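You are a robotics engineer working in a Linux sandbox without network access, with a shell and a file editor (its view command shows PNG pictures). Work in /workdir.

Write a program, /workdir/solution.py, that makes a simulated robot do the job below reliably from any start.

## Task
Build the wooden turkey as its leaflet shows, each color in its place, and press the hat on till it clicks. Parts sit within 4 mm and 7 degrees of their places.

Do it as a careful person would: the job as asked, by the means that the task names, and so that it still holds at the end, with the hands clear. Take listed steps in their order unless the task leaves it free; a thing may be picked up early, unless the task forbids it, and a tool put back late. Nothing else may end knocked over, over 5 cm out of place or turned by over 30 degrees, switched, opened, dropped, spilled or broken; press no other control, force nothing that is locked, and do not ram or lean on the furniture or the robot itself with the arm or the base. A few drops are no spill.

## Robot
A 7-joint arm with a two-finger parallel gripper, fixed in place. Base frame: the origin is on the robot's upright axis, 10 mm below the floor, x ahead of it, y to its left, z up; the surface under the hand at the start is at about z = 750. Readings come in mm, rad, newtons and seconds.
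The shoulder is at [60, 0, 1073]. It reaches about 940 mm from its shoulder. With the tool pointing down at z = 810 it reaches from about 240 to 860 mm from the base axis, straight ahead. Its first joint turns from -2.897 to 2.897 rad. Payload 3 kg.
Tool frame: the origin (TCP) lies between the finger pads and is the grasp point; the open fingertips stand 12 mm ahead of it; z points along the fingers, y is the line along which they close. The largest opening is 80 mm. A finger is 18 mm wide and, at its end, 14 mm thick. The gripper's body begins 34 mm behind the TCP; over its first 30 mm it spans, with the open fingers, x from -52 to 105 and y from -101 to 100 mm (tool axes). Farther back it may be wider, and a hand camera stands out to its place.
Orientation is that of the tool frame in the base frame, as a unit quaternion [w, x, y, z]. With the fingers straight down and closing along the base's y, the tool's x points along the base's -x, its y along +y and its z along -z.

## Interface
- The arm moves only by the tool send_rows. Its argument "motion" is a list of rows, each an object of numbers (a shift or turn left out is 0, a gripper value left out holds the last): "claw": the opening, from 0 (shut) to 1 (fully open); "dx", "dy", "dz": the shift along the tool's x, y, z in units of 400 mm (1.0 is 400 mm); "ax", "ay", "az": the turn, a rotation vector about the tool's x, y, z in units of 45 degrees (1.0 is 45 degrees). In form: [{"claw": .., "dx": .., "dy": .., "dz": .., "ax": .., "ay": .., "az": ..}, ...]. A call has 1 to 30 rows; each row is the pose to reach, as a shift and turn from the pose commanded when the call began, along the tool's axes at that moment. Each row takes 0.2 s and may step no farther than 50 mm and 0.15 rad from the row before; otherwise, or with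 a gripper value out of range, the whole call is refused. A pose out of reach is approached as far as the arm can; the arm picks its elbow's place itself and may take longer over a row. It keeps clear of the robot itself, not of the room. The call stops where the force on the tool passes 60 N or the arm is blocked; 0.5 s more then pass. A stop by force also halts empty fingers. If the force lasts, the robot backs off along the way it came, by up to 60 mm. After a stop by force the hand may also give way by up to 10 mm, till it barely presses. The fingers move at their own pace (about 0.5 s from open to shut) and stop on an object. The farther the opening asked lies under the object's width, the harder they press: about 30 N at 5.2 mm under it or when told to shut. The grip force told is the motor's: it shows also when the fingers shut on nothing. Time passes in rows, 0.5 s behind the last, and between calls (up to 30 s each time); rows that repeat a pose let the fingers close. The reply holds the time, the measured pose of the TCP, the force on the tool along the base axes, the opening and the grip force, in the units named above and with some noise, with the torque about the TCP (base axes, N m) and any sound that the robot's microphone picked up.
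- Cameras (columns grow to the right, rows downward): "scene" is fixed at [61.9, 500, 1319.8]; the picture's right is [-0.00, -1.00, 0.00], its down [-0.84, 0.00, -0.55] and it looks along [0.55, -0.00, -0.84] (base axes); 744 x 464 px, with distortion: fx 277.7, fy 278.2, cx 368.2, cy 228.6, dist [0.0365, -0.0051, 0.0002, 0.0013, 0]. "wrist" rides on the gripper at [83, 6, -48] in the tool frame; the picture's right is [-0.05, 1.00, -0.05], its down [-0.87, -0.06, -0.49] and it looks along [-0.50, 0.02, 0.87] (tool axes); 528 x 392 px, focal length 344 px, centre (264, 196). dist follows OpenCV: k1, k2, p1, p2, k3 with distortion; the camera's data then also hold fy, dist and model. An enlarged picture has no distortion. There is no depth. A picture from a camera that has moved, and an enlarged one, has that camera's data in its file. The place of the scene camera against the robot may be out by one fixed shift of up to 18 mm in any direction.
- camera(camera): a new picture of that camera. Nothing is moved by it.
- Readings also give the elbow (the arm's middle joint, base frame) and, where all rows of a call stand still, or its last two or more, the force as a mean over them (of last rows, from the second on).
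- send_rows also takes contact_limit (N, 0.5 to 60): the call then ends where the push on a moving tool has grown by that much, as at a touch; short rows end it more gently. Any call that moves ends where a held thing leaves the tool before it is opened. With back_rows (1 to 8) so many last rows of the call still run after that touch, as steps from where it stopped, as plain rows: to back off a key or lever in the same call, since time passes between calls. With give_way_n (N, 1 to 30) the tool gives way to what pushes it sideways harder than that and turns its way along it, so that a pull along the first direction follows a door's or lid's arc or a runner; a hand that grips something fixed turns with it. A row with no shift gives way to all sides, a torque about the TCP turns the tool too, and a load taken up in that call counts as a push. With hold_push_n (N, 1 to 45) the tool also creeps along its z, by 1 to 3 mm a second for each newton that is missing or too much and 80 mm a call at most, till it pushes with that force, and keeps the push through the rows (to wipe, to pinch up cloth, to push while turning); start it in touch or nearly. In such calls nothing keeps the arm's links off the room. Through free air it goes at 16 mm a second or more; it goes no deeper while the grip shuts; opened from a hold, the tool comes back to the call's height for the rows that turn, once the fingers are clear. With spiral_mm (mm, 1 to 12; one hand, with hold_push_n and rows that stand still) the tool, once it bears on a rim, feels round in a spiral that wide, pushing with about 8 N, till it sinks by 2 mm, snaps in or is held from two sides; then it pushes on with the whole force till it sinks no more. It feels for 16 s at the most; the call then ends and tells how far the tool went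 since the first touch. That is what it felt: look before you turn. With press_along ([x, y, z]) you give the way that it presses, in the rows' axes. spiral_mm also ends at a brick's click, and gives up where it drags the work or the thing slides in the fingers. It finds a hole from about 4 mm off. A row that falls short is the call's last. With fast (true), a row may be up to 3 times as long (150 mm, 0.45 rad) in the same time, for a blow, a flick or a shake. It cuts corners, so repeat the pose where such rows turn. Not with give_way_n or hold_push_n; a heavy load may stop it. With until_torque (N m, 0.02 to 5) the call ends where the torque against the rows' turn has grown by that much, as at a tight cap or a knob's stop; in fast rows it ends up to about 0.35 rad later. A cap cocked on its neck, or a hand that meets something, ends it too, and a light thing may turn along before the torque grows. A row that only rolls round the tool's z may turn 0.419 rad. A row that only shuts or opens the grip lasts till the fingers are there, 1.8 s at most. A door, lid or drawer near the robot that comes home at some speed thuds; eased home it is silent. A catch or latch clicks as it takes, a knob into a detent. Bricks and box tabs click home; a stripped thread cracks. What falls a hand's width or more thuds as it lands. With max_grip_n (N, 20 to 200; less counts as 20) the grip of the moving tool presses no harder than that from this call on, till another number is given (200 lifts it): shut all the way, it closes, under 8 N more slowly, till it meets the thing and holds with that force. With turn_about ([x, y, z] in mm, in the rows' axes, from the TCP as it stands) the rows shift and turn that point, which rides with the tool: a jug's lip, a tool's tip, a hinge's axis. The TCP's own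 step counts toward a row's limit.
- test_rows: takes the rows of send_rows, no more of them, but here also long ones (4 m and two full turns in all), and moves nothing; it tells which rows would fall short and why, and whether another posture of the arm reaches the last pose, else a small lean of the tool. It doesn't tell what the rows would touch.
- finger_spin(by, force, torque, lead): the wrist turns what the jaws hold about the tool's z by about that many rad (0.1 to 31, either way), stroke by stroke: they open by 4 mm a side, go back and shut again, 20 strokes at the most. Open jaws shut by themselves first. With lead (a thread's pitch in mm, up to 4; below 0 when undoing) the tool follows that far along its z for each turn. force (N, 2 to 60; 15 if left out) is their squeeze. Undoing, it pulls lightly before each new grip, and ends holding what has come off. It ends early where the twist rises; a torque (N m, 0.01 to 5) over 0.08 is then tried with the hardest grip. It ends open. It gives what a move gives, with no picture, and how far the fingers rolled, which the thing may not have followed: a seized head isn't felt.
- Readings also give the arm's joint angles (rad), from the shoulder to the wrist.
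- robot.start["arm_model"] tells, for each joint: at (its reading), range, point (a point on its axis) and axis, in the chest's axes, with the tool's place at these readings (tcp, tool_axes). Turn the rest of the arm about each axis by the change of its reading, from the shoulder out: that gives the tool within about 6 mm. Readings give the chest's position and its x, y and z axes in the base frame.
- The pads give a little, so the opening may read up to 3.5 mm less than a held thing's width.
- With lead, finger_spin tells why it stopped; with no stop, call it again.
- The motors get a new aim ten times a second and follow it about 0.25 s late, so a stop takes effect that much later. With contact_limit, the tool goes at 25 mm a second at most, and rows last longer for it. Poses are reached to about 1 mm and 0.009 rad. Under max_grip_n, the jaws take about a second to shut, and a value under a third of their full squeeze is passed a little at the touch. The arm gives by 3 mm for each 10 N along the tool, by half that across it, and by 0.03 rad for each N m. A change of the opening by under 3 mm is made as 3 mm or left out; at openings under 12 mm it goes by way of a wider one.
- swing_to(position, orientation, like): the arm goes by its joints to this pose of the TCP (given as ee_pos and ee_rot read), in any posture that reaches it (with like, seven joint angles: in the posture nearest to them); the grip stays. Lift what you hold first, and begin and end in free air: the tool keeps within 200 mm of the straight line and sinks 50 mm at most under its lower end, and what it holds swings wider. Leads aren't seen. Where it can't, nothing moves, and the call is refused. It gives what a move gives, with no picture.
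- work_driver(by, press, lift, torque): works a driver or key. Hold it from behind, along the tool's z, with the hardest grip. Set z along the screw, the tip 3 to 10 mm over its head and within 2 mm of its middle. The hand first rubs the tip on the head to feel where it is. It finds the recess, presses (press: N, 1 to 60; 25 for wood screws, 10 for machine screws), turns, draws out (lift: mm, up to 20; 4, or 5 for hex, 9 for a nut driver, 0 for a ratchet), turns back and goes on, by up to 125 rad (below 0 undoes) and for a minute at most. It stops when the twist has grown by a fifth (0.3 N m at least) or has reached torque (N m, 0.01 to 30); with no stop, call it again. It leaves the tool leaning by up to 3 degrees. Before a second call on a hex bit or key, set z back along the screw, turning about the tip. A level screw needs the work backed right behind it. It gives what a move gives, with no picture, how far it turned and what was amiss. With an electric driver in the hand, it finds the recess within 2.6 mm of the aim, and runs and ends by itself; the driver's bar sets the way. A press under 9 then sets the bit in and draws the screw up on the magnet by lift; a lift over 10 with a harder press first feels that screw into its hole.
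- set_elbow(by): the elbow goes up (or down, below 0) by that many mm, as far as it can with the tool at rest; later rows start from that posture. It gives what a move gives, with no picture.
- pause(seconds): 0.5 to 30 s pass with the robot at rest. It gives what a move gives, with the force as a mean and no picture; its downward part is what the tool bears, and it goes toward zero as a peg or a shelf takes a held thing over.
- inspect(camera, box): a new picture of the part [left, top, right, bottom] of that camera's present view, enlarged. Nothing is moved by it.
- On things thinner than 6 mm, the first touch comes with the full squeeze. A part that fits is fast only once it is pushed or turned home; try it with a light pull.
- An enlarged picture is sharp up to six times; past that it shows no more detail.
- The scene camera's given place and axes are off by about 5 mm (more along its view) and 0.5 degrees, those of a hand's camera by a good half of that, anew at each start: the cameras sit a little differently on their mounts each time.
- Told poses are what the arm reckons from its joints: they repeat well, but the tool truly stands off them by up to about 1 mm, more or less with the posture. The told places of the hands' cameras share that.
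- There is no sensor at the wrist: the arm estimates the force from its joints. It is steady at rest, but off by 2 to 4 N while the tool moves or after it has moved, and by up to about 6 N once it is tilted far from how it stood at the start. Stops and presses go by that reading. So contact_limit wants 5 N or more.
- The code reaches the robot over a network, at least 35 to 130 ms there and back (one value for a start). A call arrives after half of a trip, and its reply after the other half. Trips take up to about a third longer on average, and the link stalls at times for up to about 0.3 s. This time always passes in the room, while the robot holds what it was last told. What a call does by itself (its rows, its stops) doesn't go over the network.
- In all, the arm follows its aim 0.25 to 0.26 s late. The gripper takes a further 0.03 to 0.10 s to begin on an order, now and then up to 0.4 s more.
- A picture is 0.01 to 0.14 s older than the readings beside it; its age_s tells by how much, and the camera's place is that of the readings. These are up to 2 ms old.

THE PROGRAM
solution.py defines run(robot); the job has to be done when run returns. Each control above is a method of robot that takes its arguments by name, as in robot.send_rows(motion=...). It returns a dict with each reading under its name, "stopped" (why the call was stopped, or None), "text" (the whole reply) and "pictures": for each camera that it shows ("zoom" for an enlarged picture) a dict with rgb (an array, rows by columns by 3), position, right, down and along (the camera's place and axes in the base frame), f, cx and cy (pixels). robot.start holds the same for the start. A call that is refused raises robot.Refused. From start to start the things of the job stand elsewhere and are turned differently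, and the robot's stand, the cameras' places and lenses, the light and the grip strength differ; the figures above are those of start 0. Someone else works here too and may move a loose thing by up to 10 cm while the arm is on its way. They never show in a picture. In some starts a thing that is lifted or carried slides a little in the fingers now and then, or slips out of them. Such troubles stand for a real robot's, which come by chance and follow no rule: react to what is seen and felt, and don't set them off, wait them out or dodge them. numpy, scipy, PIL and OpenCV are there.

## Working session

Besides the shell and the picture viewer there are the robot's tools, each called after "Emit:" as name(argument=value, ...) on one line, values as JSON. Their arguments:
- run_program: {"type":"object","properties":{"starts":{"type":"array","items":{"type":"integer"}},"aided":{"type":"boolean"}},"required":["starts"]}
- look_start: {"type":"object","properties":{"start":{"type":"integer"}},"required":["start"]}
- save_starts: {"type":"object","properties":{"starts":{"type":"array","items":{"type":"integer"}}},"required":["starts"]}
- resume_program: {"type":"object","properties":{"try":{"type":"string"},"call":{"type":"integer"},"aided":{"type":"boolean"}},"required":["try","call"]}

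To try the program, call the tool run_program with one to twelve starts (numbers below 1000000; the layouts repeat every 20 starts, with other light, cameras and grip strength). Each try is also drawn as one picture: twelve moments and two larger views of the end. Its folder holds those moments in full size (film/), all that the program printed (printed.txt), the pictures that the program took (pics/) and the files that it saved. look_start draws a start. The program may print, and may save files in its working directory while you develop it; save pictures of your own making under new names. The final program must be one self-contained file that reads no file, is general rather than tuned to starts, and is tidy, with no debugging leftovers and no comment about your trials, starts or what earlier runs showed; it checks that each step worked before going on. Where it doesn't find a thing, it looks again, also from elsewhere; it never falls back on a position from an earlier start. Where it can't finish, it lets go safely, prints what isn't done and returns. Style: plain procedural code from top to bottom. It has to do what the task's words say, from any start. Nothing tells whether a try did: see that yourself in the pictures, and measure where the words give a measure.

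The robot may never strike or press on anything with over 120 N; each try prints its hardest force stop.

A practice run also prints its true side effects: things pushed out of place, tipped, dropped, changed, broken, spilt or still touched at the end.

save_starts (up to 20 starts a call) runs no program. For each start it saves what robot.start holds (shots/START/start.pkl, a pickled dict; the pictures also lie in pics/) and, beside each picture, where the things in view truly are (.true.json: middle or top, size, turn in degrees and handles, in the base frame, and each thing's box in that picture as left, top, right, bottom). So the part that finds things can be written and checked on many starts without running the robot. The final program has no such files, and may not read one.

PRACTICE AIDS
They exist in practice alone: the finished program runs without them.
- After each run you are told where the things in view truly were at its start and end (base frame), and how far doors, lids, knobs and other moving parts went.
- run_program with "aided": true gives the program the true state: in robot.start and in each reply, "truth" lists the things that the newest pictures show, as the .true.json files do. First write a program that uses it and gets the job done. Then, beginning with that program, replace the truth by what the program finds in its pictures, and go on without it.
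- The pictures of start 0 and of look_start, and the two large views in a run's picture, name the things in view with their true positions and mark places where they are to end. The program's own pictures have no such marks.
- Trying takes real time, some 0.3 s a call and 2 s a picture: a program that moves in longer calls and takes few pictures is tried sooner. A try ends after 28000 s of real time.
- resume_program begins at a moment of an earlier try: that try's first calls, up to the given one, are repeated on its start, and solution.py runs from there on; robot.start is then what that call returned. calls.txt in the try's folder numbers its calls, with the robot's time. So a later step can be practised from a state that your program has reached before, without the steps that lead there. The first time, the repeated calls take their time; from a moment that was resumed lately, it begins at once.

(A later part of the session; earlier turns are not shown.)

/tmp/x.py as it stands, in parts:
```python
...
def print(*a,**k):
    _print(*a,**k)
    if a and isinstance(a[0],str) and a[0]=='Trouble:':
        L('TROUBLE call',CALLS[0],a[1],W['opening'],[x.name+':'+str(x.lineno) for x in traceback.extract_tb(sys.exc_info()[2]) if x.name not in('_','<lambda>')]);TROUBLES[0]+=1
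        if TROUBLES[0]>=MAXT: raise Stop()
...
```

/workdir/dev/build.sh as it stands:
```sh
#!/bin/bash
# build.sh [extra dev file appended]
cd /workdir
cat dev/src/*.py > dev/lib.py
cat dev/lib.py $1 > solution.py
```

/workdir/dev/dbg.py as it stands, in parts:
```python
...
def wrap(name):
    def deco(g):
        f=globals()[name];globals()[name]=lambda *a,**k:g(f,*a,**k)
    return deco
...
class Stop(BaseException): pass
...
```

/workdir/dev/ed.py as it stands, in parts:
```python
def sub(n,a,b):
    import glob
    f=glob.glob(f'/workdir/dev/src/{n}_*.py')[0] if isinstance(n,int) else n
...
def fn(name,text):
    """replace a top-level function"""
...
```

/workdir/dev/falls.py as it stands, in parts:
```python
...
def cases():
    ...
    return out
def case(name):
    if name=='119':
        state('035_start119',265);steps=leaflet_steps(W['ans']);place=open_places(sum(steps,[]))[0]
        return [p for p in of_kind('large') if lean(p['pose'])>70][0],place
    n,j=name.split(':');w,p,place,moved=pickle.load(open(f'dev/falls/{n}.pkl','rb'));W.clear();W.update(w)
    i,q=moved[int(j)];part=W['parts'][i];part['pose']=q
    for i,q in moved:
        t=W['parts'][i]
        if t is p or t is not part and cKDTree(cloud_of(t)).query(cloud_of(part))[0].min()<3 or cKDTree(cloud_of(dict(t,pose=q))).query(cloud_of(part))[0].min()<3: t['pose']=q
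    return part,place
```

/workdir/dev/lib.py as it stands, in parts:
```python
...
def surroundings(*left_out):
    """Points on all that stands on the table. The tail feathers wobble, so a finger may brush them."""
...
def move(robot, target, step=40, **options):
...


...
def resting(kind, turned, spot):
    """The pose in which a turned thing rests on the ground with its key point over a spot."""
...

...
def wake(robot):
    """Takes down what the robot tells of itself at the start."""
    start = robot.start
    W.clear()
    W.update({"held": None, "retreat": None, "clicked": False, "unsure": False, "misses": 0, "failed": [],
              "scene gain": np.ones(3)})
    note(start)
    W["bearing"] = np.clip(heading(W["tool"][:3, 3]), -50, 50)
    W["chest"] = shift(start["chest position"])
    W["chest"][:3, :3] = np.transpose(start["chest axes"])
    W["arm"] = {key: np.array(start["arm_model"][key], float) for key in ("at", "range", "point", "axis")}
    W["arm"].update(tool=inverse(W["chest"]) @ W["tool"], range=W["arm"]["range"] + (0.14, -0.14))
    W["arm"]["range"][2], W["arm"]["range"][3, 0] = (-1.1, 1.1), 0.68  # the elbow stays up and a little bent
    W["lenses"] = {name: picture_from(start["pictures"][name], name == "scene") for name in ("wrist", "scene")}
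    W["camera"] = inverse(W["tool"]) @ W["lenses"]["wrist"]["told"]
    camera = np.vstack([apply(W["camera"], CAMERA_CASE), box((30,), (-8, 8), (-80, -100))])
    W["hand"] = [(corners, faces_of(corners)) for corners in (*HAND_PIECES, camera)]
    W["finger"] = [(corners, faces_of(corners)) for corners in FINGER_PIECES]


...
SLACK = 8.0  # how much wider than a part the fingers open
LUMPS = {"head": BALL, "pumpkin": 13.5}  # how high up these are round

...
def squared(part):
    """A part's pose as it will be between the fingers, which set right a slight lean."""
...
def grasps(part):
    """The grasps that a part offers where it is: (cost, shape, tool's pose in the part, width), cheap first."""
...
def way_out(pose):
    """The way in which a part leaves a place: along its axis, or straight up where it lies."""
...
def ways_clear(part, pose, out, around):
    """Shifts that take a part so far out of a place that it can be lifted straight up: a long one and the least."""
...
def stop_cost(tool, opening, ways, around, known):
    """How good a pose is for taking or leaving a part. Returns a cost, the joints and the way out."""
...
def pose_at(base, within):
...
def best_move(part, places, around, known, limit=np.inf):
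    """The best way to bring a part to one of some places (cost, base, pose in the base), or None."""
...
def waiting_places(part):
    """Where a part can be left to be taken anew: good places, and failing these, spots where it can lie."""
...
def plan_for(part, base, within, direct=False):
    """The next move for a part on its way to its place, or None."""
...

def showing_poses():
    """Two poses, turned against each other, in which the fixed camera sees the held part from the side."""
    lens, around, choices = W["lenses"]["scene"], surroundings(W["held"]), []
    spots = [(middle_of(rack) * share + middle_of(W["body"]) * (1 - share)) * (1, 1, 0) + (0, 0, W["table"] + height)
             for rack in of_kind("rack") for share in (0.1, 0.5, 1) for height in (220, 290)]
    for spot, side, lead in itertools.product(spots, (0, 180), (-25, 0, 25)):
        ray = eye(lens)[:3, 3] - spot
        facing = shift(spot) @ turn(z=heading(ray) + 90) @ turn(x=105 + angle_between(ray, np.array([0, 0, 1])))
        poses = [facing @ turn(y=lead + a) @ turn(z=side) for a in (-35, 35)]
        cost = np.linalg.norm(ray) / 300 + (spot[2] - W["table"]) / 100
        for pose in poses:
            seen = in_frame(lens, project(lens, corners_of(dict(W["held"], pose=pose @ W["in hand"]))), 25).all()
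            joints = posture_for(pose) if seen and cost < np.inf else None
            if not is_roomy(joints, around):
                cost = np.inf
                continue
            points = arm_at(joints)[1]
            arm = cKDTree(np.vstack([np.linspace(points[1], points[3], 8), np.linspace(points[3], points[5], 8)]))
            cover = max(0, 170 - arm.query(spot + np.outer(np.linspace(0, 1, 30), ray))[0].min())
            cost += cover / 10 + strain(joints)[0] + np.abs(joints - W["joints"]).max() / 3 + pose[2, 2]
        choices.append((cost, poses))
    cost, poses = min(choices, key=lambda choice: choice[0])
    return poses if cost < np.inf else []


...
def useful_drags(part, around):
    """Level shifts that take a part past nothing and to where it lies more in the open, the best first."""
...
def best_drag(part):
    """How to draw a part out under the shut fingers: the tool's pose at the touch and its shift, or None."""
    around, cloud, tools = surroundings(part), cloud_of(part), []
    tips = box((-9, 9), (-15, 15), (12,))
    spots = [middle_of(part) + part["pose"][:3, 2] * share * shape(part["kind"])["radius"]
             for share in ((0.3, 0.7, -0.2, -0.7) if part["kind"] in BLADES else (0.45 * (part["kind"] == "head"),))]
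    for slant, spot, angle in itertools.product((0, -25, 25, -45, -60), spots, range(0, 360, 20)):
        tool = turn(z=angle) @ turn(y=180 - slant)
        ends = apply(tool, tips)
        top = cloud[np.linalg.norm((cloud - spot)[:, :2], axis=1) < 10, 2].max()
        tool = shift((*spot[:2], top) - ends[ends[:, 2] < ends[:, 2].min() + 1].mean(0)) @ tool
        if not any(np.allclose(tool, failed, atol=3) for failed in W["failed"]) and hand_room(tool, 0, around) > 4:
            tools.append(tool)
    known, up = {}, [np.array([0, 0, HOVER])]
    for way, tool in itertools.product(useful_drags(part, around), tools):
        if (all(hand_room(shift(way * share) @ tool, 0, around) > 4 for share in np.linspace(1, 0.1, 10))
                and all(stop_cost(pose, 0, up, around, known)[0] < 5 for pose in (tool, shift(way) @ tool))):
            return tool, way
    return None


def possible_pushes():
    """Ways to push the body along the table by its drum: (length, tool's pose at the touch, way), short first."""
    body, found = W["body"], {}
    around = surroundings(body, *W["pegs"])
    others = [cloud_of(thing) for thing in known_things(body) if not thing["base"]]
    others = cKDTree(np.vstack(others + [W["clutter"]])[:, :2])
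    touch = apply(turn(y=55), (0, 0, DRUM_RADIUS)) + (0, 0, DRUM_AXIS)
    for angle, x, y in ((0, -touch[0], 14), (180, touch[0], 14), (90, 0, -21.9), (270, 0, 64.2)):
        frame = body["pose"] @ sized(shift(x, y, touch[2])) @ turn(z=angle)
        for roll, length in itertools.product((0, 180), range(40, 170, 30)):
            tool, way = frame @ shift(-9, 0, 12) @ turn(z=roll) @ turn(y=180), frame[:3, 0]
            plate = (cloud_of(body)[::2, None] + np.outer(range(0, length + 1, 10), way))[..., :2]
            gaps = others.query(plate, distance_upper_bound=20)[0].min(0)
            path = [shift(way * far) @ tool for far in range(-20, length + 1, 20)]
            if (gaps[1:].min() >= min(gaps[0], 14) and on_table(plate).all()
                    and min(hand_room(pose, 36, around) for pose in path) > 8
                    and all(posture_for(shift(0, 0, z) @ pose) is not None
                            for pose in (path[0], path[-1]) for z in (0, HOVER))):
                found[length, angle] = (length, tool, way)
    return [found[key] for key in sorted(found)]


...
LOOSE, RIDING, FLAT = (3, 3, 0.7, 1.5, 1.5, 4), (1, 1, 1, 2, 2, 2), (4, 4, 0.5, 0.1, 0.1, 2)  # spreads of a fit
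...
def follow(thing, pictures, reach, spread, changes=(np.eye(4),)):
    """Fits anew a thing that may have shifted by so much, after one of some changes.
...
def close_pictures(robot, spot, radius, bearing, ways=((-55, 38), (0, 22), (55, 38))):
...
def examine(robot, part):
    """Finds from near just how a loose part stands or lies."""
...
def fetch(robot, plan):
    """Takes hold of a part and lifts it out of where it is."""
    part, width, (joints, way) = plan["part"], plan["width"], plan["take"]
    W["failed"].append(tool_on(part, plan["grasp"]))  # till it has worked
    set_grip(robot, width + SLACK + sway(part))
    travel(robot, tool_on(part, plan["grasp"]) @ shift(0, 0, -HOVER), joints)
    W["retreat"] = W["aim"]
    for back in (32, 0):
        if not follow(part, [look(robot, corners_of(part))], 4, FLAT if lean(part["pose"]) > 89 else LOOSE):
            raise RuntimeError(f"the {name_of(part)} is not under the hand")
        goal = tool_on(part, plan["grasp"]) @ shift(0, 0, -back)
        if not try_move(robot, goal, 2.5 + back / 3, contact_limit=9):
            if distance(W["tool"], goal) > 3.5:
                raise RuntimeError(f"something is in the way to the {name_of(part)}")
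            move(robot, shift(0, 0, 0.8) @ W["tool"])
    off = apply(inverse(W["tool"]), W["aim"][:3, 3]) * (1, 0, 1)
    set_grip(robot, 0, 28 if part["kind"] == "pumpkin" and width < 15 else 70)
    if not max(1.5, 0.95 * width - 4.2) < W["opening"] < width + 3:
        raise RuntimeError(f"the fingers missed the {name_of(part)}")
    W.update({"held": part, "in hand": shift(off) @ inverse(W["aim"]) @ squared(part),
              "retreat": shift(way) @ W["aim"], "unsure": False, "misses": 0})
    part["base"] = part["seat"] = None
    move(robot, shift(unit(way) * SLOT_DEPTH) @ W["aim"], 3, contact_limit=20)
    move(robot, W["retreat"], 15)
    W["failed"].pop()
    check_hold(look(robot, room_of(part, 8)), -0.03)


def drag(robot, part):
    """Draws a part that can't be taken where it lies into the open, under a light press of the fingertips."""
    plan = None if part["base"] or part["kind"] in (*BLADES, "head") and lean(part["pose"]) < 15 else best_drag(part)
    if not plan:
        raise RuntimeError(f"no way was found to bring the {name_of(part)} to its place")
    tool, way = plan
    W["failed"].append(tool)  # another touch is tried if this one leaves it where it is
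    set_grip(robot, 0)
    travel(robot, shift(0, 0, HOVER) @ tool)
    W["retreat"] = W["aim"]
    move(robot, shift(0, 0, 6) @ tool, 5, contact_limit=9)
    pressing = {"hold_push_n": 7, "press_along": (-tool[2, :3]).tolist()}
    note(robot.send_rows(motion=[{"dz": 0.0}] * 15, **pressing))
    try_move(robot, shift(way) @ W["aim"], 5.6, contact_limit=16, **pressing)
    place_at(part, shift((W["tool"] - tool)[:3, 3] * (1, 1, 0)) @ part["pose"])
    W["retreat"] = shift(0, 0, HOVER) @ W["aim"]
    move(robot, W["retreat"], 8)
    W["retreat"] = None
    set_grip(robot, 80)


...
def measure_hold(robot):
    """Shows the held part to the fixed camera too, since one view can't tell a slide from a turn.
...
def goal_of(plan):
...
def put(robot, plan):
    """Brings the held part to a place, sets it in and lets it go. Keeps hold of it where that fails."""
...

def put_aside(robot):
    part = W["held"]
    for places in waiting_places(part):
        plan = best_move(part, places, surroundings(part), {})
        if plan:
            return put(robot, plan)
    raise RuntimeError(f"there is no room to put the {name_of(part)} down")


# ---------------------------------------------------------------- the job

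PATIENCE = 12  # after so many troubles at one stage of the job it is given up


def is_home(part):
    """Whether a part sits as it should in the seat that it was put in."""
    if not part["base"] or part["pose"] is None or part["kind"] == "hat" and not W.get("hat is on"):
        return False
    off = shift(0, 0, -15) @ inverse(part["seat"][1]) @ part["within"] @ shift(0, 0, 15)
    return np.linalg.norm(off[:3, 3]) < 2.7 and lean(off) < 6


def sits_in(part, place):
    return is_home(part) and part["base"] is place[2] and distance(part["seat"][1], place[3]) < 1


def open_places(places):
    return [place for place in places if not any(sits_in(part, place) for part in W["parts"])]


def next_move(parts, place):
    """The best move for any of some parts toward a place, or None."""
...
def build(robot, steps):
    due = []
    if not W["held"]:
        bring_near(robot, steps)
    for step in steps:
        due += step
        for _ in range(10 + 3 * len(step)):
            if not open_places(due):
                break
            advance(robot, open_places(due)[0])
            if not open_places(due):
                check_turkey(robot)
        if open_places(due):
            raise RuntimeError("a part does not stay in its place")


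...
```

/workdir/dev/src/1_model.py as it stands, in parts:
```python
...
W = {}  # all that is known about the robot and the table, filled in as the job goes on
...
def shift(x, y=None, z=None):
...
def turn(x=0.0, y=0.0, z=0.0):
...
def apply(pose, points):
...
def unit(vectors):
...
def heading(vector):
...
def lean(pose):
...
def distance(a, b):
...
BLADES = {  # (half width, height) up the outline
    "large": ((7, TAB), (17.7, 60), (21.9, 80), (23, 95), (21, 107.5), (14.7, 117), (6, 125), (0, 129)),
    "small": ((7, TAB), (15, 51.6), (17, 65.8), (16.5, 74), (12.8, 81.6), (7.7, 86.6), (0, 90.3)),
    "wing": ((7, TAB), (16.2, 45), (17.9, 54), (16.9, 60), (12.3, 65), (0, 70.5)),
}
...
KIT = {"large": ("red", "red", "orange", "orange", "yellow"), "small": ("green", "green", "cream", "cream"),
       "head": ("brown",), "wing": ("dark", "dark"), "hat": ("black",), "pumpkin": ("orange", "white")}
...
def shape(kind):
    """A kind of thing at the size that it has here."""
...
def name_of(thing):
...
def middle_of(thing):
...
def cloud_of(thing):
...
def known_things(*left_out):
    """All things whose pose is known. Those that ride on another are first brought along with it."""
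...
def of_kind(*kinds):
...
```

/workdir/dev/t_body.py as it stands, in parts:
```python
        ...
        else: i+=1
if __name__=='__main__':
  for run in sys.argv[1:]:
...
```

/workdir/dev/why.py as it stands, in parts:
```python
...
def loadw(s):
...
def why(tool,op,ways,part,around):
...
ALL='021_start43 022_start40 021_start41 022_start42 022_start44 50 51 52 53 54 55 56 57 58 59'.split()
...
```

View /workdir/view/s.png

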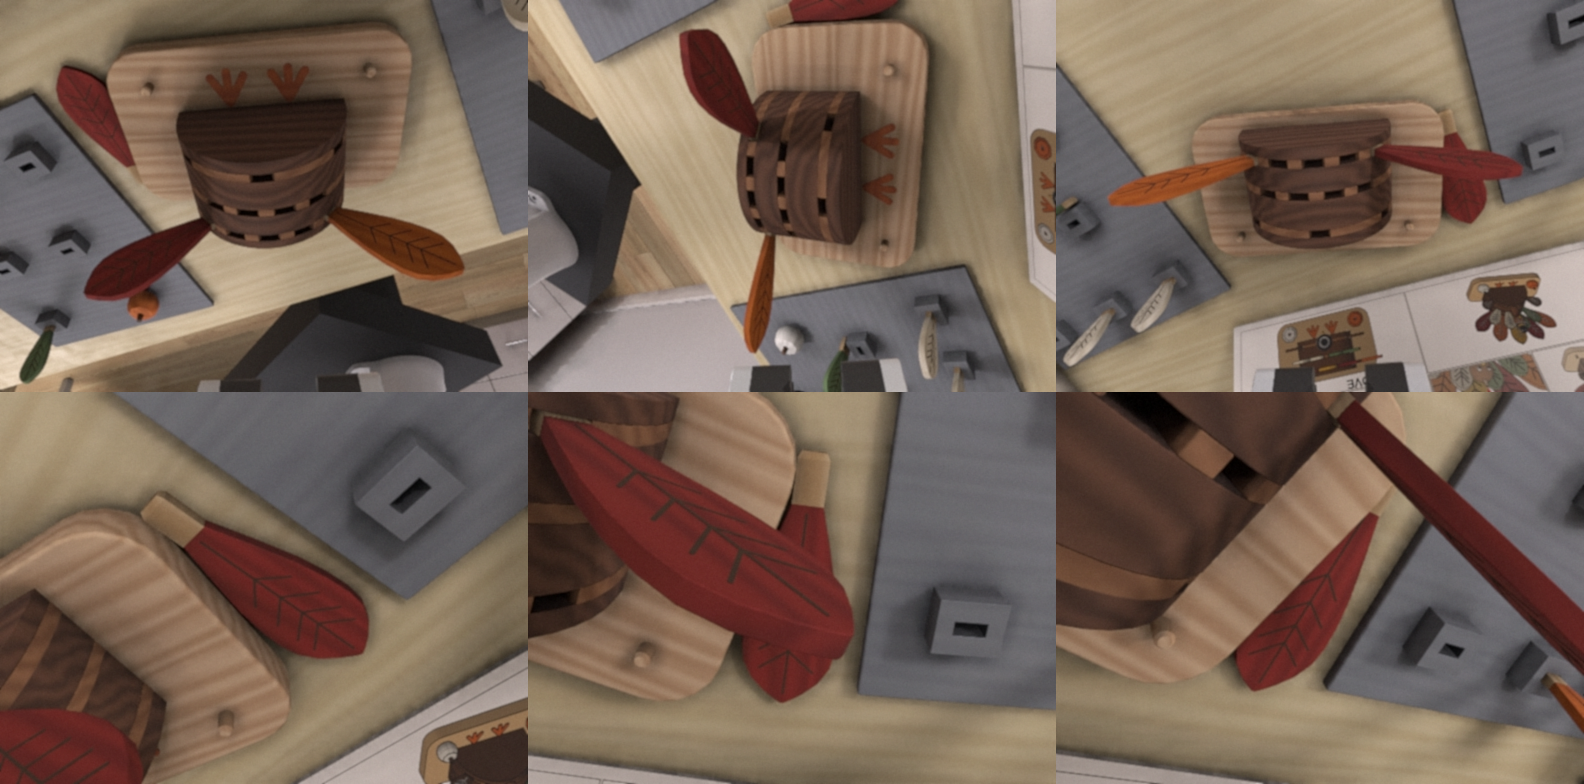

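```bash
cd /workdir; export OMP_NUM_THREADS=1 OPENBLAS_NUM_THREADS=1; cat > /tmp/e.py <<'E'
from ed import *
sub('/workdir/dev/falls.py',"def case(name):\n","""def case(name):
    if name=='168':
        steps=loadw('039_start128');W.update(held=None,failed=[])
        for kind,col,base,within in steps[0][:2]:
            p=[p for p in W['parts'] if p['kind']==kind and p['colour']==col and not p['base']]
            p=min(p,key=lambda p:middle_of(p)[1]);p.update(base=base,within=within,seat=(base,within))
        known_things();part=[p for p in of_kind('large') if p['colour']=='red' and not p['base']][0]
        t=turn(z=46+90)@turn(x=90);q=resting('large',t,np.array([340,548,743.]));part['pose']=q
        part['pose']=shift((np.array([332,539,0])-middle_of(part))*(1,1,0))@q
        return part,steps[0][2]
""")
E
cd dev; PYTHONPATH=$PYTHONPATH:. python /tmp/e.py; cd ..; cat > dev/t_168.py <<'E'
from falls import *
part,place=case('168');print(middle_of(W['body']),heading(W['body']['pose'][:,0]),W['scale'],W['table'],middle_of(part),place[:2])
around=surroundings(part);print('gap',around.query(cloud_of(part))[0].min())
t0=time.time();print(next_move([part],place),time.time()-t0)
print(useful_drags(part,around),time.time()-t0)
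print(best_drag(part),time.time()-t0)
import collections
print(collections.Counter(why(squared(part)@G,w+SLACK,ways_clear(part,part['pose'],way_out(squared(part)),around),part,around).rstrip('-0123456789') for c,g,G,w in grasps(part)))
print([(l,w.round(2)) for l,t,w in possible_pushes()])
for o in of_kind(*KIT):
    if o is not part and np.linalg.norm(middle_of(o)-middle_of(part))<220:
        real=W['things'];W['things']=[t for t in real if t is not o];t0=time.time()
        m=next_move([part],place);d=best_drag(part)
        print(name_of(o),bool(o['base']),m and (m['cost'],m['base'] and m['base']['kind']),d and d[1],time.time()-t0);W['things']=real
E
python dev/t_168.py
```

```text
[406.15 420.06 791.41] 121.54521537206023 0.9946210416729163 740.6820655812835 [332.   539.   743.67] ('large', 'red')
gap 1.0068721303851114
None 0.43155884742736816
[array([15.31, 36.96,  0.  ]), array([28.28, 28.28,  0.  ])] 0.773277759552002
None 1.7975335121154785
Counter({'hit body': 14, 'hit leaflet': 12, 'hit ground/fence': 12, 'hit large': 2})
[]
red large True None [15.31 36.96  0.  ] 1.3638551235198975
orange large False None None 1.4098222255706787
```

```bash
cd /workdir; export OMP_NUM_THREADS=1 OPENBLAS_NUM_THREADS=1; (timeout 570 python dev/t_chain.py 0 > /tmp/c0.txt 2>&1 &  timeout 570 python dev/t_chain.py 1 > /tmp/c1.txt 2>&1; wait); cat /tmp/c0.txt /tmp/c1.txt | wc -l; grep -hE "FAIL|LOOP|Error" /tmp/c0.txt /tmp/c1.txt; tail -n1 /tmp/c0.txt /tmp/c1.txt
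```

```text
58
101_0_0:0 lar 100 h15 drag40 drag40 drag40 drag40 drag40 drag40 LOOP 7
103_6_0:1 sma 91 h12 drag40 FAIL 2
104_11_0:0 hea 83 h23 FAIL 1
103_6_0:0 sma 98 h9 drag40 FAIL 2
==> /tmp/c0.txt <==
112_9_0:0 win 81 h11 drag40 >spot90:8(w13,t0) >hol:9(w34,t13) >bod:2(w34,t24) 71

==> /tmp/c1.txt <==
108_10_0:0 win 90 h3 drag40 drag160 >hol:9(w36,t2) >bod:2(w36,t11) 47
```

```bash
cd /workdir; export OMP_NUM_THREADS=1 OPENBLAS_NUM_THREADS=1; python - <<'E'
import sys;sys.path.insert(0,'dev')
from falls import *
c=cases();print(len(c));import collections;print(collections.Counter(x[:3] for x in c))
done={l.split()[0] for f in('/tmp/c0.txt','/tmp/c1.txt') for l in open(f)}
r=[x for x in c if x not in done]+['119','168']
open('/tmp/r0','w').write(' '.join(r[::2]));open('/tmp/r1','w').write(' '.join(r[1::2]))
E
(python dev/t_chain.py $(cat /tmp/r0) >> /tmp/c0.txt 2>&1 & python dev/t_chain.py $(cat /tmp/r1) >> /tmp/c1.txt 2>&1; wait); cat /tmp/c0.txt /tmp/c1.txt | wc -l; grep -hE "FAIL|LOOP|Error" /tmp/c0.txt /tmp/c1.txt
```

```text
106
Counter({'118': 14, '119': 13, '115': 12, '104': 11, '112': 11, '100': 10, '103': 10, '105': 10, '108': 9, '101': 6})
108
101_0_0:0 lar 100 h15 drag40 drag40 drag40 drag40 drag40 drag40 LOOP 7
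103_6_0:1 sma 91 h12 drag40 FAIL 2
104_11_0:0 hea 83 h23 FAIL 1
118_10_0:1 win 82 h11 FAIL 1
103_6_0:0 sma 98 h9 drag40 FAIL 2
108_6_0:1 sma 98 h9 drag40 drag40 drag40 drag40 drag40 drag40 LOOP 9
115_14_0:0 pum 0 h17 FAIL 12
168 lar 90 h3 FAIL 2
```

```bash
cd /workdir; export OMP_NUM_THREADS=1 OPENBLAS_NUM_THREADS=1; cat /tmp/c0.txt /tmp/c1.txt > dev/chain_base.txt; cat > dev/t_top.py <<'E'
from falls import *
COL=dict(red=(40,40,200),orange=(30,130,240),yellow=(40,220,230),green=(60,140,60),cream=(190,220,230),dark=(40,50,80),brown=(50,80,130),black=(20,20,20),white=(250,250,250))
def top(part,name):
    c=middle_of(part);im=np.full((400,400,3),(150,190,200),np.uint8)
    px=lambda X:np.int32(np.c_[200-(X[:,1]-c[1])*.8,200-(X[:,0]-c[0])*.8])
    L=[]
    for t in known_things():
        for i,(tone,co,_) in enumerate(shape(t['kind'])['pieces']):
            X=apply(t['pose'],co);L.append((X[:,2].max(),X,COL.get(t['colour'],dict(rack=(150,140,140),holder=(110,105,105),leaflet=(235,235,235),body=(70,90,120) if i==0 else (130,160,200)).get(t['kind'],(90,90,90))),t is part))
    for z,X,col,me in sorted(L,key=lambda e:e[0]):
        h=cv2.convexHull(px(X));cv2.fillConvexPoly(im,h,col);cv2.polylines(im,[h],True,(255,0,255) if me else (0,0,0),1+me)
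    for q in px(W['clutter']): cv2.circle(im,tuple(q),1,(200,80,0),-1)
    cv2.arrowedLine(im,(40,360),tuple(px((c-unit(c*(1,1,0))*40)[None])[0]+(-160,160)),(0,0,0),2)
    cv2.putText(im,name,(3,15),0,.5,(0,0,0),1);return im
if __name__=='__main__':
    ims=[top(case(n)[0],n) for n in sys.argv[1:]]
    while len(ims)%4: ims.append(ims[0]*0)
    cv2.imwrite('view/s.png',np.vstack([np.hstack(ims[i:i+4]) for i in range(0,len(ims),4)]))
E
python dev/t_top.py 101_0_0:0 103_6_0:1 104_11_0:0 118_10_0:1 103_6_0:0 108_6_0:1 115_14_0:0 168
```

```text
(no output)
```

View /workdir/view/s.png

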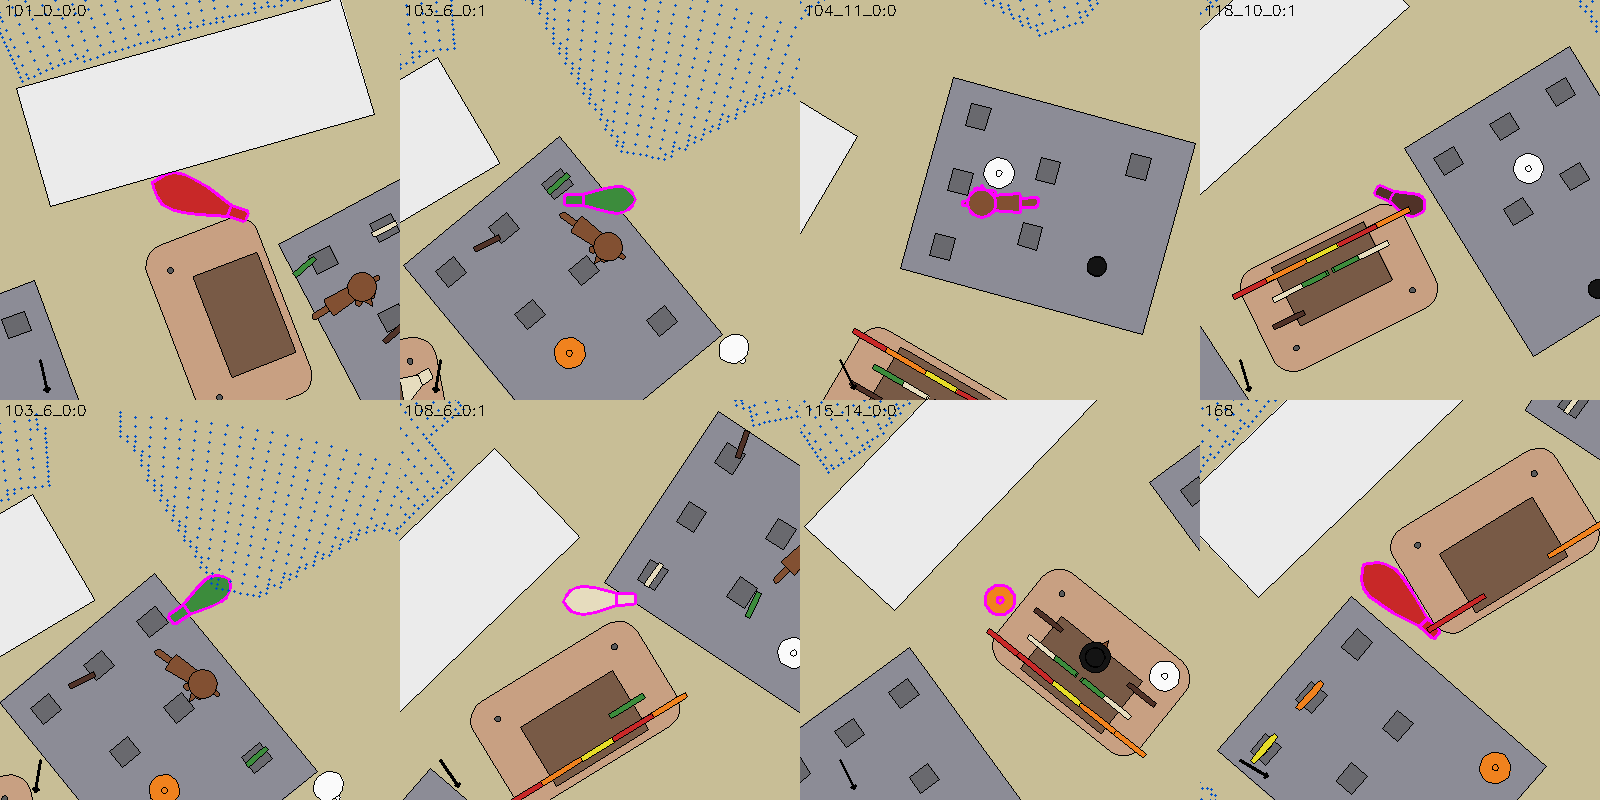

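```bash
cd /workdir; export OMP_NUM_THREADS=1 OPENBLAS_NUM_THREADS=1; cat > dev/t_room.py <<'E'
from falls import *
def takeable(part):
    around=surroundings(part);ways=ways_clear(part, part["pose"], way_out(squared(part)), around)
    return min((cost + stop_cost(squared(part) @ G, w + SLACK, ways, around, {})[0] for cost,_,G,w in grasps(part)),default=np.inf)
def chain(part):
    p0=part['pose'];out=''
    for n in range(4):
        c=takeable(part)
        if c<np.inf: out+=f'take{c:.0f}';break
        d=best_drag(part)
        if not d: out+='x';break
        part['pose']=shift(d[1])@part['pose'];out+=f'd{np.linalg.norm(d[1]):.0f} '
    part['pose']=p0;return out
for name in sys.argv[1:]:
    part,place=case(name);print('==',name,chain(part))
    near=[o for o in of_kind(*KIT) if o is not part and np.linalg.norm(middle_of(o)-middle_of(part))<240]
    real=W['things']
    for o in near:
        W['things']=[t for t in real if t is not o];print('  ',name_of(o),bool(o['base']),chain(part),end=';')
    W['things']=[t for t in real if not any(t is o for o in near)];print('\n   ALL',chain(part));W['things']=real
    p0=W['body']['pose']
    for l,t,w in possible_pushes():
        W['body']['pose']=shift(w*l)@p0;print('   push',l,round(heading(w)),chain(part),end=';')
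    print(flush=True)
E
(python dev/t_room.py 101_0_0:0 103_6_0:1 104_11_0:0 118_10_0:1 > /tmp/a0 2>&1 & python dev/t_room.py 103_6_0:0 108_6_0:1 115_14_0:0 168 >/tmp/a1 2>&1; wait); cat /tmp/a0 /tmp/a1
```

```text
== 101_0_0:0 d40 d40 take10
   green small False d40 d40 take10;   cream small False d40 d40 take10;   brown head False d40 d40 take10;
   ALL d40 d40 take10
   push 40 -159 take9;   push 70 -159 take9;   push 100 -159 take9;   push 130 -159 take9;
== 103_6_0:1 d40 d160 take1
   green small False d40 d160 take1;   brown head False d120 take1;   dark wing False d40 d160 take1;   orange pumpkin False d40 d160 take1;
   ALL d120 take1

== 104_11_0:0 x
   black hat False x;   white pumpkin False take0;
   ALL take0

== 118_10_0:1 x
   red large True x;   red large True x;   orange large True x;   orange large True x;   yellow large True x;   green small True x;   green small True x;   cream small True x;   cream small True x;   dark wing True x;   white pumpkin False x;
   ALL x

== 103_6_0:0 d40 take8
   green small False d160 take1;   brown head False d80 take8;   dark wing False take8;
   ALL take8

== 108_6_0:1 d40 d40 d160 take8
   red large True d40 d40 d160 take8;   orange large True d40 d40 d160 take8;   yellow large True d40 d40 d160 take8;   green small False d40 d40 d160 take8;   green small True d40 d40 d160 take8;   cream small False d40 d40 d40 d40 ;
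   ALL d40 d40 d40 d40 

== 115_14_0:0 x
   red large True x;   red large True take7;   orange large True x;   orange large True x;   yellow large True x;   green small True x;   green small True x;   cream small True take1;   cream small True x;   brown head True x;   dark wing True take7;   dark wing True x;   black hat True x;   white pumpkin True x;
   ALL take0

== 168 x
   red large True d40 take1;   orange large False x;
   ALL d40 take1
```

```bash
cd /workdir/dev; cat > /tmp/e.py <<'E'
from ed import *
sub(4,'''    W.update({"held": None, "retreat": None, "clicked": False, "unsure": False, "misses": 0, "failed": [],
              "scene gain": np.ones(3)})''','''    W.update({"held": None, "hemmed in": None, "retreat": None, "clicked": False, "unsure": False, "misses": 0,
              "failed": [], "scene gain": np.ones(3)})''')
sub(5,'''def showing_poses():''','''def plan_aside(part):
    """The best move that puts a part by, and well away from one that is hemmed in, or None."""
    def crowding(base, within):
        gaps = [distance(pose_at(base, within), thing["pose"]) for thing in of_kind(*KIT) if thing is W["hemmed in"]]
        return sum(max(0, ELBOW_ROOM - gap) / 15 for gap in gaps)

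    for places in waiting_places(part):
        plan = best_move(part, [(cost + crowding(*place), *place) for cost, *place in places], surroundings(part), {})
        if plan:
            return plan
    return None


def showing_poses():''')
sub(5,'''LUMPS = {''','''ELBOW_ROOM = 250.0  # parts that are farther apart aren't in each other's way
LUMPS = {''')
sub(5,'''    around, cloud, tools = surroundings(part), cloud_of(part), []
    tips =''','''    if part["base"] or part["kind"] in (*BLADES, "head") and lean(part["pose"]) < 15:
        return None
    around, cloud, tools = surroundings(part), cloud_of(part), []
    tips =''')
sub(5,'''def possible_pushes():''','''def in_the_way(part, place):
    """The parts without which another could be taken or drawn out: any one that is enough, or else all near it."""
    real = W["things"]

    def is_free_without(*others):
        W["things"] = [thing for thing in real if not any(thing is other for other in others)]
        try:
            return bool(best_drag(part) or plan_for(part, *place[2:]))
        finally:
            W["things"] = real

    near = [other for other in of_kind(*KIT) if other is not part and not (other["kind"] == "head" and other["base"])
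            and np.linalg.norm(middle_of(other) - middle_of(part)) < ELBOW_ROOM]
    if not is_free_without(*near):
        return []
    return [other for other in near if is_free_without(other)] or near


def possible_pushes():''')
sub(6,'''def drag(robot, part):''','''def drag(robot, part, tool, way):''')
sub(6,'''    plan = None if part["base"] or part["kind"] in (*BLADES, "head") and lean(part["pose"]) < 15 else best_drag(part)
    if not plan:
        raise RuntimeError(f"no way was found to bring the {name_of(part)} to its place")
    tool, way = plan
''','')
sub(6,'''    part["base"] = part["seat"] = None
    move(robot, shift(unit(way)''','''    part["base"] = part["seat"] = None
    if part is W["hemmed in"]:
        W["hemmed in"] = None
    move(robot, shift(unit(way)''')
fn('put_aside','''def put_aside(robot):
    plan = plan_aside(W["held"])
    if not plan:
        raise RuntimeError(f"there is no room to put the {name_of(W['held'])} down")
    put(robot, plan)


def carry_out(robot, plan):
    stand = plan["base"]
    if stand and stand["kind"] == "holder":
        if not follow(stand, close_pictures(robot, middle_of(stand), 35, heading(middle_of(stand))), 8, FLAT):
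            raise RuntimeError("a holder is not where it was")
    fetch(robot, plan)
    if not W["unsure"]:
        put(robot, plan)


def make_room(robot, part, place):
    """Puts by the nearest of the parts that keep the hand from another, a loose one if that will do."""
    W["hemmed in"] = part
    for other in sorted(in_the_way(part, place),
                        key=lambda other: (bool(other["base"]), np.linalg.norm(middle_of(other) - middle_of(part)))):
        if not other["base"]:
            examine(robot, other)
        plan = plan_aside(other)
        if plan and distance(goal_of(plan), other["pose"]) > 30:
            return carry_out(robot, plan)
    raise RuntimeError(f"no way was found to bring the {name_of(part)} to its place")
''')
fn('advance','''def belongs_in(part, place):
    return bool(part) and (part["kind"], part["colour"]) == place[:2]


def advance(robot, places):
    """Moves a part to the first of some places, or to where it can be taken better. One that is hemmed in
    comes before those that were put by for it."""
    place = max(places, key=lambda place: belongs_in(W["hemmed in"], place))
    if W["held"]:
        if W["unsure"]:
            measure_hold(robot)
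        is_due = belongs_in(W["held"], place) and not W["hemmed in"]
        plan = is_due and W["misses"] < 6 and next_move([W["held"]], place)
        return put(robot, plan) if plan else put_aside(robot)
    parts = [part for part in of_kind(*KIT) if belongs_in(part, place) and not is_home(part)]
    parts = [part for part in parts if part is W["hemmed in"]] or [part for part in parts if part["base"]] or parts
    if not parts:
        raise RuntimeError(f"no {place[1]} {place[0]} was found")
    plan = len(parts) > 1 and next_move(parts, place)
    part = plan["part"] if plan else parts[0]
    if not part["base"]:
        examine(robot, part)
    plan = next_move([part], place)
    if plan:
        return carry_out(robot, plan)
    touch = best_drag(part)
    return drag(robot, part, *touch) if touch else make_room(robot, part, place)
''')
sub(6,'advance(robot, open_places(due)[0])','advance(robot, open_places(due))')
E
PYTHONPATH=$PYTHONPATH:. python /tmp/e.py; cd ..; dev/build.sh dev/dbg.py; cat dev/drop.py; cat dev/res.sh; grep -n "" runs/041_start168/calls.txt | awk '$2>255 && $2<300' | cut -d: -f2 | tr '\n' ';'
```

```text
MAXT=14;DROPPED=set()
def drop(robot,where):
    mode=mode_of(robot)
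    k=W['held']['kind']
    if where==mode and k not in DROPPED and k in KINDS:
        DROPPED.add(k);L('DROP',k);_print('drop',k,mode);robot.send_rows(motion=[{'claw':(W['opening']+8)/80}]*2);note(robot.send_rows(motion=[{'claw':0.}]*2))
@wrap('fetch')
def _(f,robot,m):
    f(robot,m);drop(robot,0)
@wrap('line_up')
def _(f,robot,m,*a):
    if m['base'] and m['base']['kind']!='holder': drop(robot,1)
    return f(robot,m,*a)
MODE=0;KINDS=KIT
@wrap('swing')
def _(f,robot,goal,joints,*a):
    if W['held'] and W['held']['kind'] not in DROPPED and mode_of(robot)==2:
        b=W['joints']*.55+joints*.45;f(robot,arm_at(b)[0],b);drop(robot,2)
    return f(robot,goal,joints,*a)
def mode_of(robot): return MODE or (1 if W['bearing']>30 else 2)
MODE=None
#!/bin/bash
cd /workdir; dev/build.sh dev/dbg.py; echo "RESUME=('$1',$2)" >> solution.py; [ -n "$3" ] && cat $3 >> solution.py; true
176 256.0 s send_rows;177 258.2 s send_rows;178 259.3 s send_rows;179 260.3 s pause;180 260.4 s inspect;181 261.6 s send_rows;182 264.3 s swing_to;183 265.9 s pause;184 267.0 s send_rows;185 267.8 s send_rows;186 270.3 s swing_to;187 271.4 s pause;188 271.4 s inspect;189 272.9 s swing_to;190 273.9 s pause;191 273.9 s inspect;192 275.2 s swing_to;193 276.2 s pause;194 276.3 s inspect;195 277.5 s swing_to;196 278.6 s pause;197 278.6 s inspect;198 280.6 s swing_to;199 281.7 s pause;200 281.8 s inspect;201 283.7 s swing_to;202 284.8 s pause;203 284.8 s inspect;204 286.1 s swing_to;205 287.1 s pause;206 287.1 s inspect;207 290.2 s swing_to;208 291.3 s pause;209 291.3 s inspect;210 293.3 s swing_to;211 294.3 s pause;212 294.4 s inspect;213 295.4 s swing_to;214 296.5 s pause;215 296.6 s inspect;216 297.8 s swing_to;217 298.8 s pause;218 298.9 s inspect;
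```

```bash
cd /workdir/dev; cat > /tmp/e.py <<'E'
from ed import *
sub(6,'''    place = max(places, key=lambda place: belongs_in(W["hemmed in"], place))
''','''    if not any(belongs_in(W["hemmed in"], place) for place in places):
        W["hemmed in"] = None
    place = max(places, key=lambda place: belongs_in(W["hemmed in"], place))
''')
s=open('dbg.py').read()
s+='''@wrap('in_the_way')
def _(f,*a):
    r=f(*a);L('INWAY',[name_of(t) for t in r]);return r
'''
open('dbg.py','w').write(s)
E
PYTHONPATH=$PYTHONPATH:. python /tmp/e.py; cd ..; dev/build.sh dev/dbg.py
```

```text
(no output)
```

Emit:
run_program(starts=[168])

```text
start 168: the program ran to its end; ended at 1552 s after 1002 calls; force stops 0; side effects: none; picture: runs/042_start168/film.png
truly, at the start (base frame, mm): turkey body middle [405.0, 420.0, 791.0], turned 122.0 degrees; large orange feather middle [176.0, 544.0, 812.0], turned -41.0 degrees; large red feather middle [277.0, 595.0, 812.0], turned -41.0 degrees; large yellow feather middle [146.0, 709.0, 812.0], turned -41.0 degrees; large orange feather middle [211.0, 652.0, 812.0], turned -41.0 degrees; large red feather middle [109.0, 602.0, 812.0], turned -41.0 degrees; small green feather middle [543.0, 198.0, 793.0], turned 155.0 degrees; small green feather middle [13.0, 538.0, 793.0], turned -40.0 degrees; small cream feather middle [652.0, 275.0, 793.0], turned 146.0 degrees; small cream feather middle [580.0, 323.0, 793.0], turned 146.0 degrees; turkey wing middle [742.0, 211.0, 783.0], turned -20.0 degrees; turkey wing middle [597.0, 75.0, 783.0], turned 141.0 degrees; turkey head middle [598.0, 129.0, 760.0], turned 32.0 degrees; orange pumpkin middle [108.0, 442.0, 766.0], turned -41.0 degrees; white pumpkin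 middle [482.0, 148.0, 766.0], turned -29.0 degrees; turkey hat middle [563.0, 20.0, 761.0], turned -75.0 degrees
truly, at the end (base frame, mm): turkey body middle [405.0, 420.0, 791.0], turned 122.0 degrees; large orange feather middle [405.0, 323.0, 846.0], turned 122.0 degrees; large red feather middle [318.0, 465.0, 846.0], turned -58.0 degrees; large yellow feather middle [363.0, 395.0, 884.0], turned -58.0 degrees; large orange feather middle [336.0, 434.0, 873.0], turned -58.0 degrees; large red feather middle [387.0, 354.0, 873.0], turned 122.0 degrees; small green feather middle [413.0, 362.0, 846.0], turned 122.0 degrees; small green feather middle [395.0, 391.0, 862.0], turned 122.0 degrees; small cream feather middle [356.0, 454.0, 846.0], turned -58.0 degrees; small cream feather middle [373.0, 425.0, 862.0], turned 122.0 degrees; turkey wing middle [376.0, 484.0, 816.0], turned -58.0 degrees; turkey wing middle [449.0, 367.0, 816.0], turned 122.0 degrees; turkey head middle [416.0, 427.0, 869.0], turned 122.0 degrees; orange pumpkin middle [489.0, 372.0, 780.0], turned -122.0 degrees; white pumpkin middle [399.0, 518.0, 780.0], turned 39.0 degrees; turkey hat middle [412.0, 425.0, 922.0], turned -93.0 degrees
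oryor ggcc ow 0.992
Trouble: the brown head slipped out of the fingers
The turkey is built.
```

```bash
cd /workdir; grep -E "FETCH|ADV" runs/042_start168/log.txt | head -8; cat > /tmp/x.py <<'E'

FIRST=[1]
@wrap('build')
def _(f,robot,steps):
    if FIRST:
        FIRST.pop();print('Trouble-free?',W['opening']);raise RuntimeError('resumed')
    f(robot,steps[:1])
MAXT=6
E
```

```text
[128|128] ADV call 86
[143|130] FETCH call 95 orange large cost 0.5 w 6.0 tilt 15 to body
[184|131] ADV call 122
[196|132] FETCH call 132 red large cost 0.4 w 6.0 tilt 15 to body
[233|133] ADV call 158
[244|134] FETCH call 167 red large cost 0.2 w 6.0 tilt 15 to body
[285|135] ADV call 194
[295|136] FETCH call 203 orange large cost 0.1 w 6.0 tilt 0 to body
```

```bash
cd /workdir; dev/res.sh 042_start168 158 /tmp/x.py
```

```text
(no output)
```

Emit:
resume_program(try="041_start168", call=185)

```text
start 168: the program ran to its end; ended at 690 s after 341 calls; force stops 0; side effects: none; picture: runs/043_start168/film.png
truly, at the start (base frame, mm): turkey body middle [405.0, 420.0, 791.0], turned 122.0 degrees; large orange feather middle [176.0, 544.0, 812.0], turned -41.0 degrees; large red feather middle [277.0, 595.0, 812.0], turned -41.0 degrees; large yellow feather middle [146.0, 709.0, 812.0], turned -41.0 degrees; large orange feather middle [211.0, 652.0, 812.0], turned -41.0 degrees; large red feather middle [109.0, 602.0, 812.0], turned -41.0 degrees; small green feather middle [543.0, 198.0, 793.0], turned 155.0 degrees; small green feather middle [13.0, 538.0, 793.0], turned -40.0 degrees; small cream feather middle [652.0, 275.0, 793.0], turned 146.0 degrees; small cream feather middle [580.0, 323.0, 793.0], turned 146.0 degrees; turkey wing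 middle [742.0, 211.0, 783.0], turned -20.0 degrees; turkey wing middle [597.0, 75.0, 783.0], turned 141.0 degrees; turkey head middle [598.0, 129.0, 760.0], turned 32.0 degrees; orange pumpkin middle [108.0, 442.0, 766.0], turned -41.0 degrees; white pumpkin middle [482.0, 148.0, 766.0], turned -29.0 degrees; turkey hat middle [563.0, 20.0, 761.0], turned -75.0 degrees
truly, at the end (base frame, mm): turkey body middle [405.0, 420.0, 791.0], turned 122.0 degrees; large orange feather middle [406.0, 323.0, 846.0], turned 122.0 degrees; large red feather middle [318.0, 465.0, 846.0], turned -58.0 degrees; large yellow feather middle [146.0, 709.0, 812.0], turned -41.0 degrees; large orange feather middle [211.0, 652.0, 812.0], turned -41.0 degrees; large red feather middle [332.0, 539.0, 743.0], turned -44.0 degrees; small green feather middle [543.0, 198.0, 793.0], turned 155.0 degrees; small green feather middle [13.0, 538.0, 793.0], turned -40.0 degrees; small cream feather middle [652.0, 275.0, 793.0], turned 146.0 degrees; small cream feather middle [580.0, 323.0, 793.0], turned 146.0 degrees; turkey wing middle [742.0, 211.0, 783.0], turned -20.0 degrees; turkey wing middle [597.0, 75.0, 783.0], turned 141.0 degrees; turkey head middle [598.0, 129.0, 760.0], turned 32.0 degrees; orange pumpkin middle [108.0, 442.0, 766.0], turned -41.0 degrees; white pumpkin middle [482.0, 148.0, 766.0], turned -29.0 degrees; turkey hat middle [563.0, 20.0, 761.0], turned -75.0 degrees
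oryor ggcc ow 0.992
Trouble-free? 13.0
Trouble: resumed
Trouble: min() iterable argument is empty
Trouble: min() iterable argument is empty
Trouble: min() iterable argument is empty
Trouble: min() iterable argument is empty
Trouble: min() iterable argument is empty
```

```bash
cd /workdir; grep -E "TROUBLE|EXAM|find|DRAG|INWAY" runs/043_start168/log.txt | head -8 | cut -c1-300
```

```text
[269|0] TROUBLE call 159 resumed 13.0 ['run:2150']
[353|6] find large red 0.69 (array([331., 539., 742.]), 90)
[353|6] TROUBLE call 227 min() iterable argument is empty 13.0 ['run:2150', 'build:2085', 'bring_near:2074', 'best_push:1588', 'fewest_choices:1490']
[436|10] TROUBLE call 295 min() iterable argument is empty 13.0 ['run:2150', 'build:2085', 'bring_near:2074', 'best_push:1588', 'fewest_choices:1490']
[522|14] TROUBLE call 363 min() iterable argument is empty 13.0 ['run:2150', 'build:2085', 'bring_near:2074', 'best_push:1588', 'fewest_choices:1490']
[607|18] TROUBLE call 431 min() iterable argument is empty 13.0 ['run:2150', 'build:2085', 'bring_near:2074', 'best_push:1588', 'fewest_choices:1490']
[690|22] TROUBLE call 499 min() iterable argument is empty 13.0 ['run:2150', 'build:2085', 'bring_near:2074', 'best_push:1588', 'fewest_choices:1490']
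```

```bash
cd /workdir; cat > /tmp/x.py <<'E'

FIRST=[1]
@wrap('build')
def _(f,robot,steps):
    if FIRST:
        FIRST.pop();raise RuntimeError('resumed')
    f(robot,steps)
@wrap('advance')
def _(f,robot,places):
    if places[0][0]=='small': raise Stop()
    f(robot,places)
MAXT=6
E
dev/res.sh 042_start168 158 /tmp/x.py
```

```text
(no output)
```

Emit:
resume_program(try="041_start168", call=185)

```text
start 168: the program ran to its end; ended at 813 s after 378 calls; force stops 0; side effects: none; picture: runs/044_start168/film.png
truly, at the start (base frame, mm): turkey body middle [405.0, 420.0, 791.0], turned 122.0 degrees; large orange feather middle [176.0, 544.0, 812.0], turned -41.0 degrees; large red feather middle [277.0, 595.0, 812.0], turned -41.0 degrees; large yellow feather middle [146.0, 709.0, 812.0], turned -41.0 degrees; large orange feather middle [211.0, 652.0, 812.0], turned -41.0 degrees; large red feather middle [109.0, 602.0, 812.0], turned -41.0 degrees; small green feather middle [543.0, 198.0, 793.0], turned 155.0 degrees; small green feather middle [13.0, 538.0, 793.0], turned -40.0 degrees; small cream feather middle [652.0, 275.0, 793.0], turned 146.0 degrees; small cream feather middle [580.0, 323.0, 793.0], turned 146.0 degrees; turkey wing middle [742.0, 211.0, 783.0], turned -20.0 degrees; turkey wing middle [597.0, 75.0, 783.0], turned 141.0 degrees; turkey head middle [598.0, 129.0, 760.0], turned 32.0 degrees; orange pumpkin middle [108.0, 442.0, 766.0], turned -41.0 degrees; white pumpkin middle [482.0, 148.0, 766.0], turned -29.0 degrees; turkey hat middle [563.0, 20.0, 761.0], turned -75.0 degrees
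truly, at the end (base frame, mm): turkey body middle [405.0, 420.0, 791.0], turned 122.0 degrees; large orange feather middle [406.0, 323.0, 846.0], turned 122.0 degrees; large red feather middle [386.0, 353.0, 873.0], turned 122.0 degrees; large yellow feather middle [362.0, 393.0, 884.0], turned -59.0 degrees; large orange feather middle [337.0, 434.0, 873.0], turned -58.0 degrees; large red feather middle [318.0, 465.0, 846.0], turned -58.0 degrees; small green feather middle [543.0, 198.0, 793.0], turned 155.0 degrees; small green feather middle [13.0, 538.0, 793.0], turned -40.0 degrees; small cream feather middle [652.0, 275.0, 793.0], turned 146.0 degrees; small cream feather middle [580.0, 323.0, 793.0], turned 146.0 degrees; turkey wing middle [742.0, 212.0, 783.0], turned -20.0 degrees; turkey wing middle [597.0, 75.0, 783.0], turned 141.0 degrees; turkey head middle [598.0, 129.0, 760.0], turned 32.0 degrees; orange pumpkin middle [108.0, 442.0, 766.0], turned -41.0 degrees; white pumpkin middle [482.0, 148.0, 766.0], turned -29.0 degrees; turkey hat middle [563.0, 20.0, 761.0], turned -75.0 degrees
oryor ggcc ow 0.992
Trouble: resumed
Trouble: a move fell short
```

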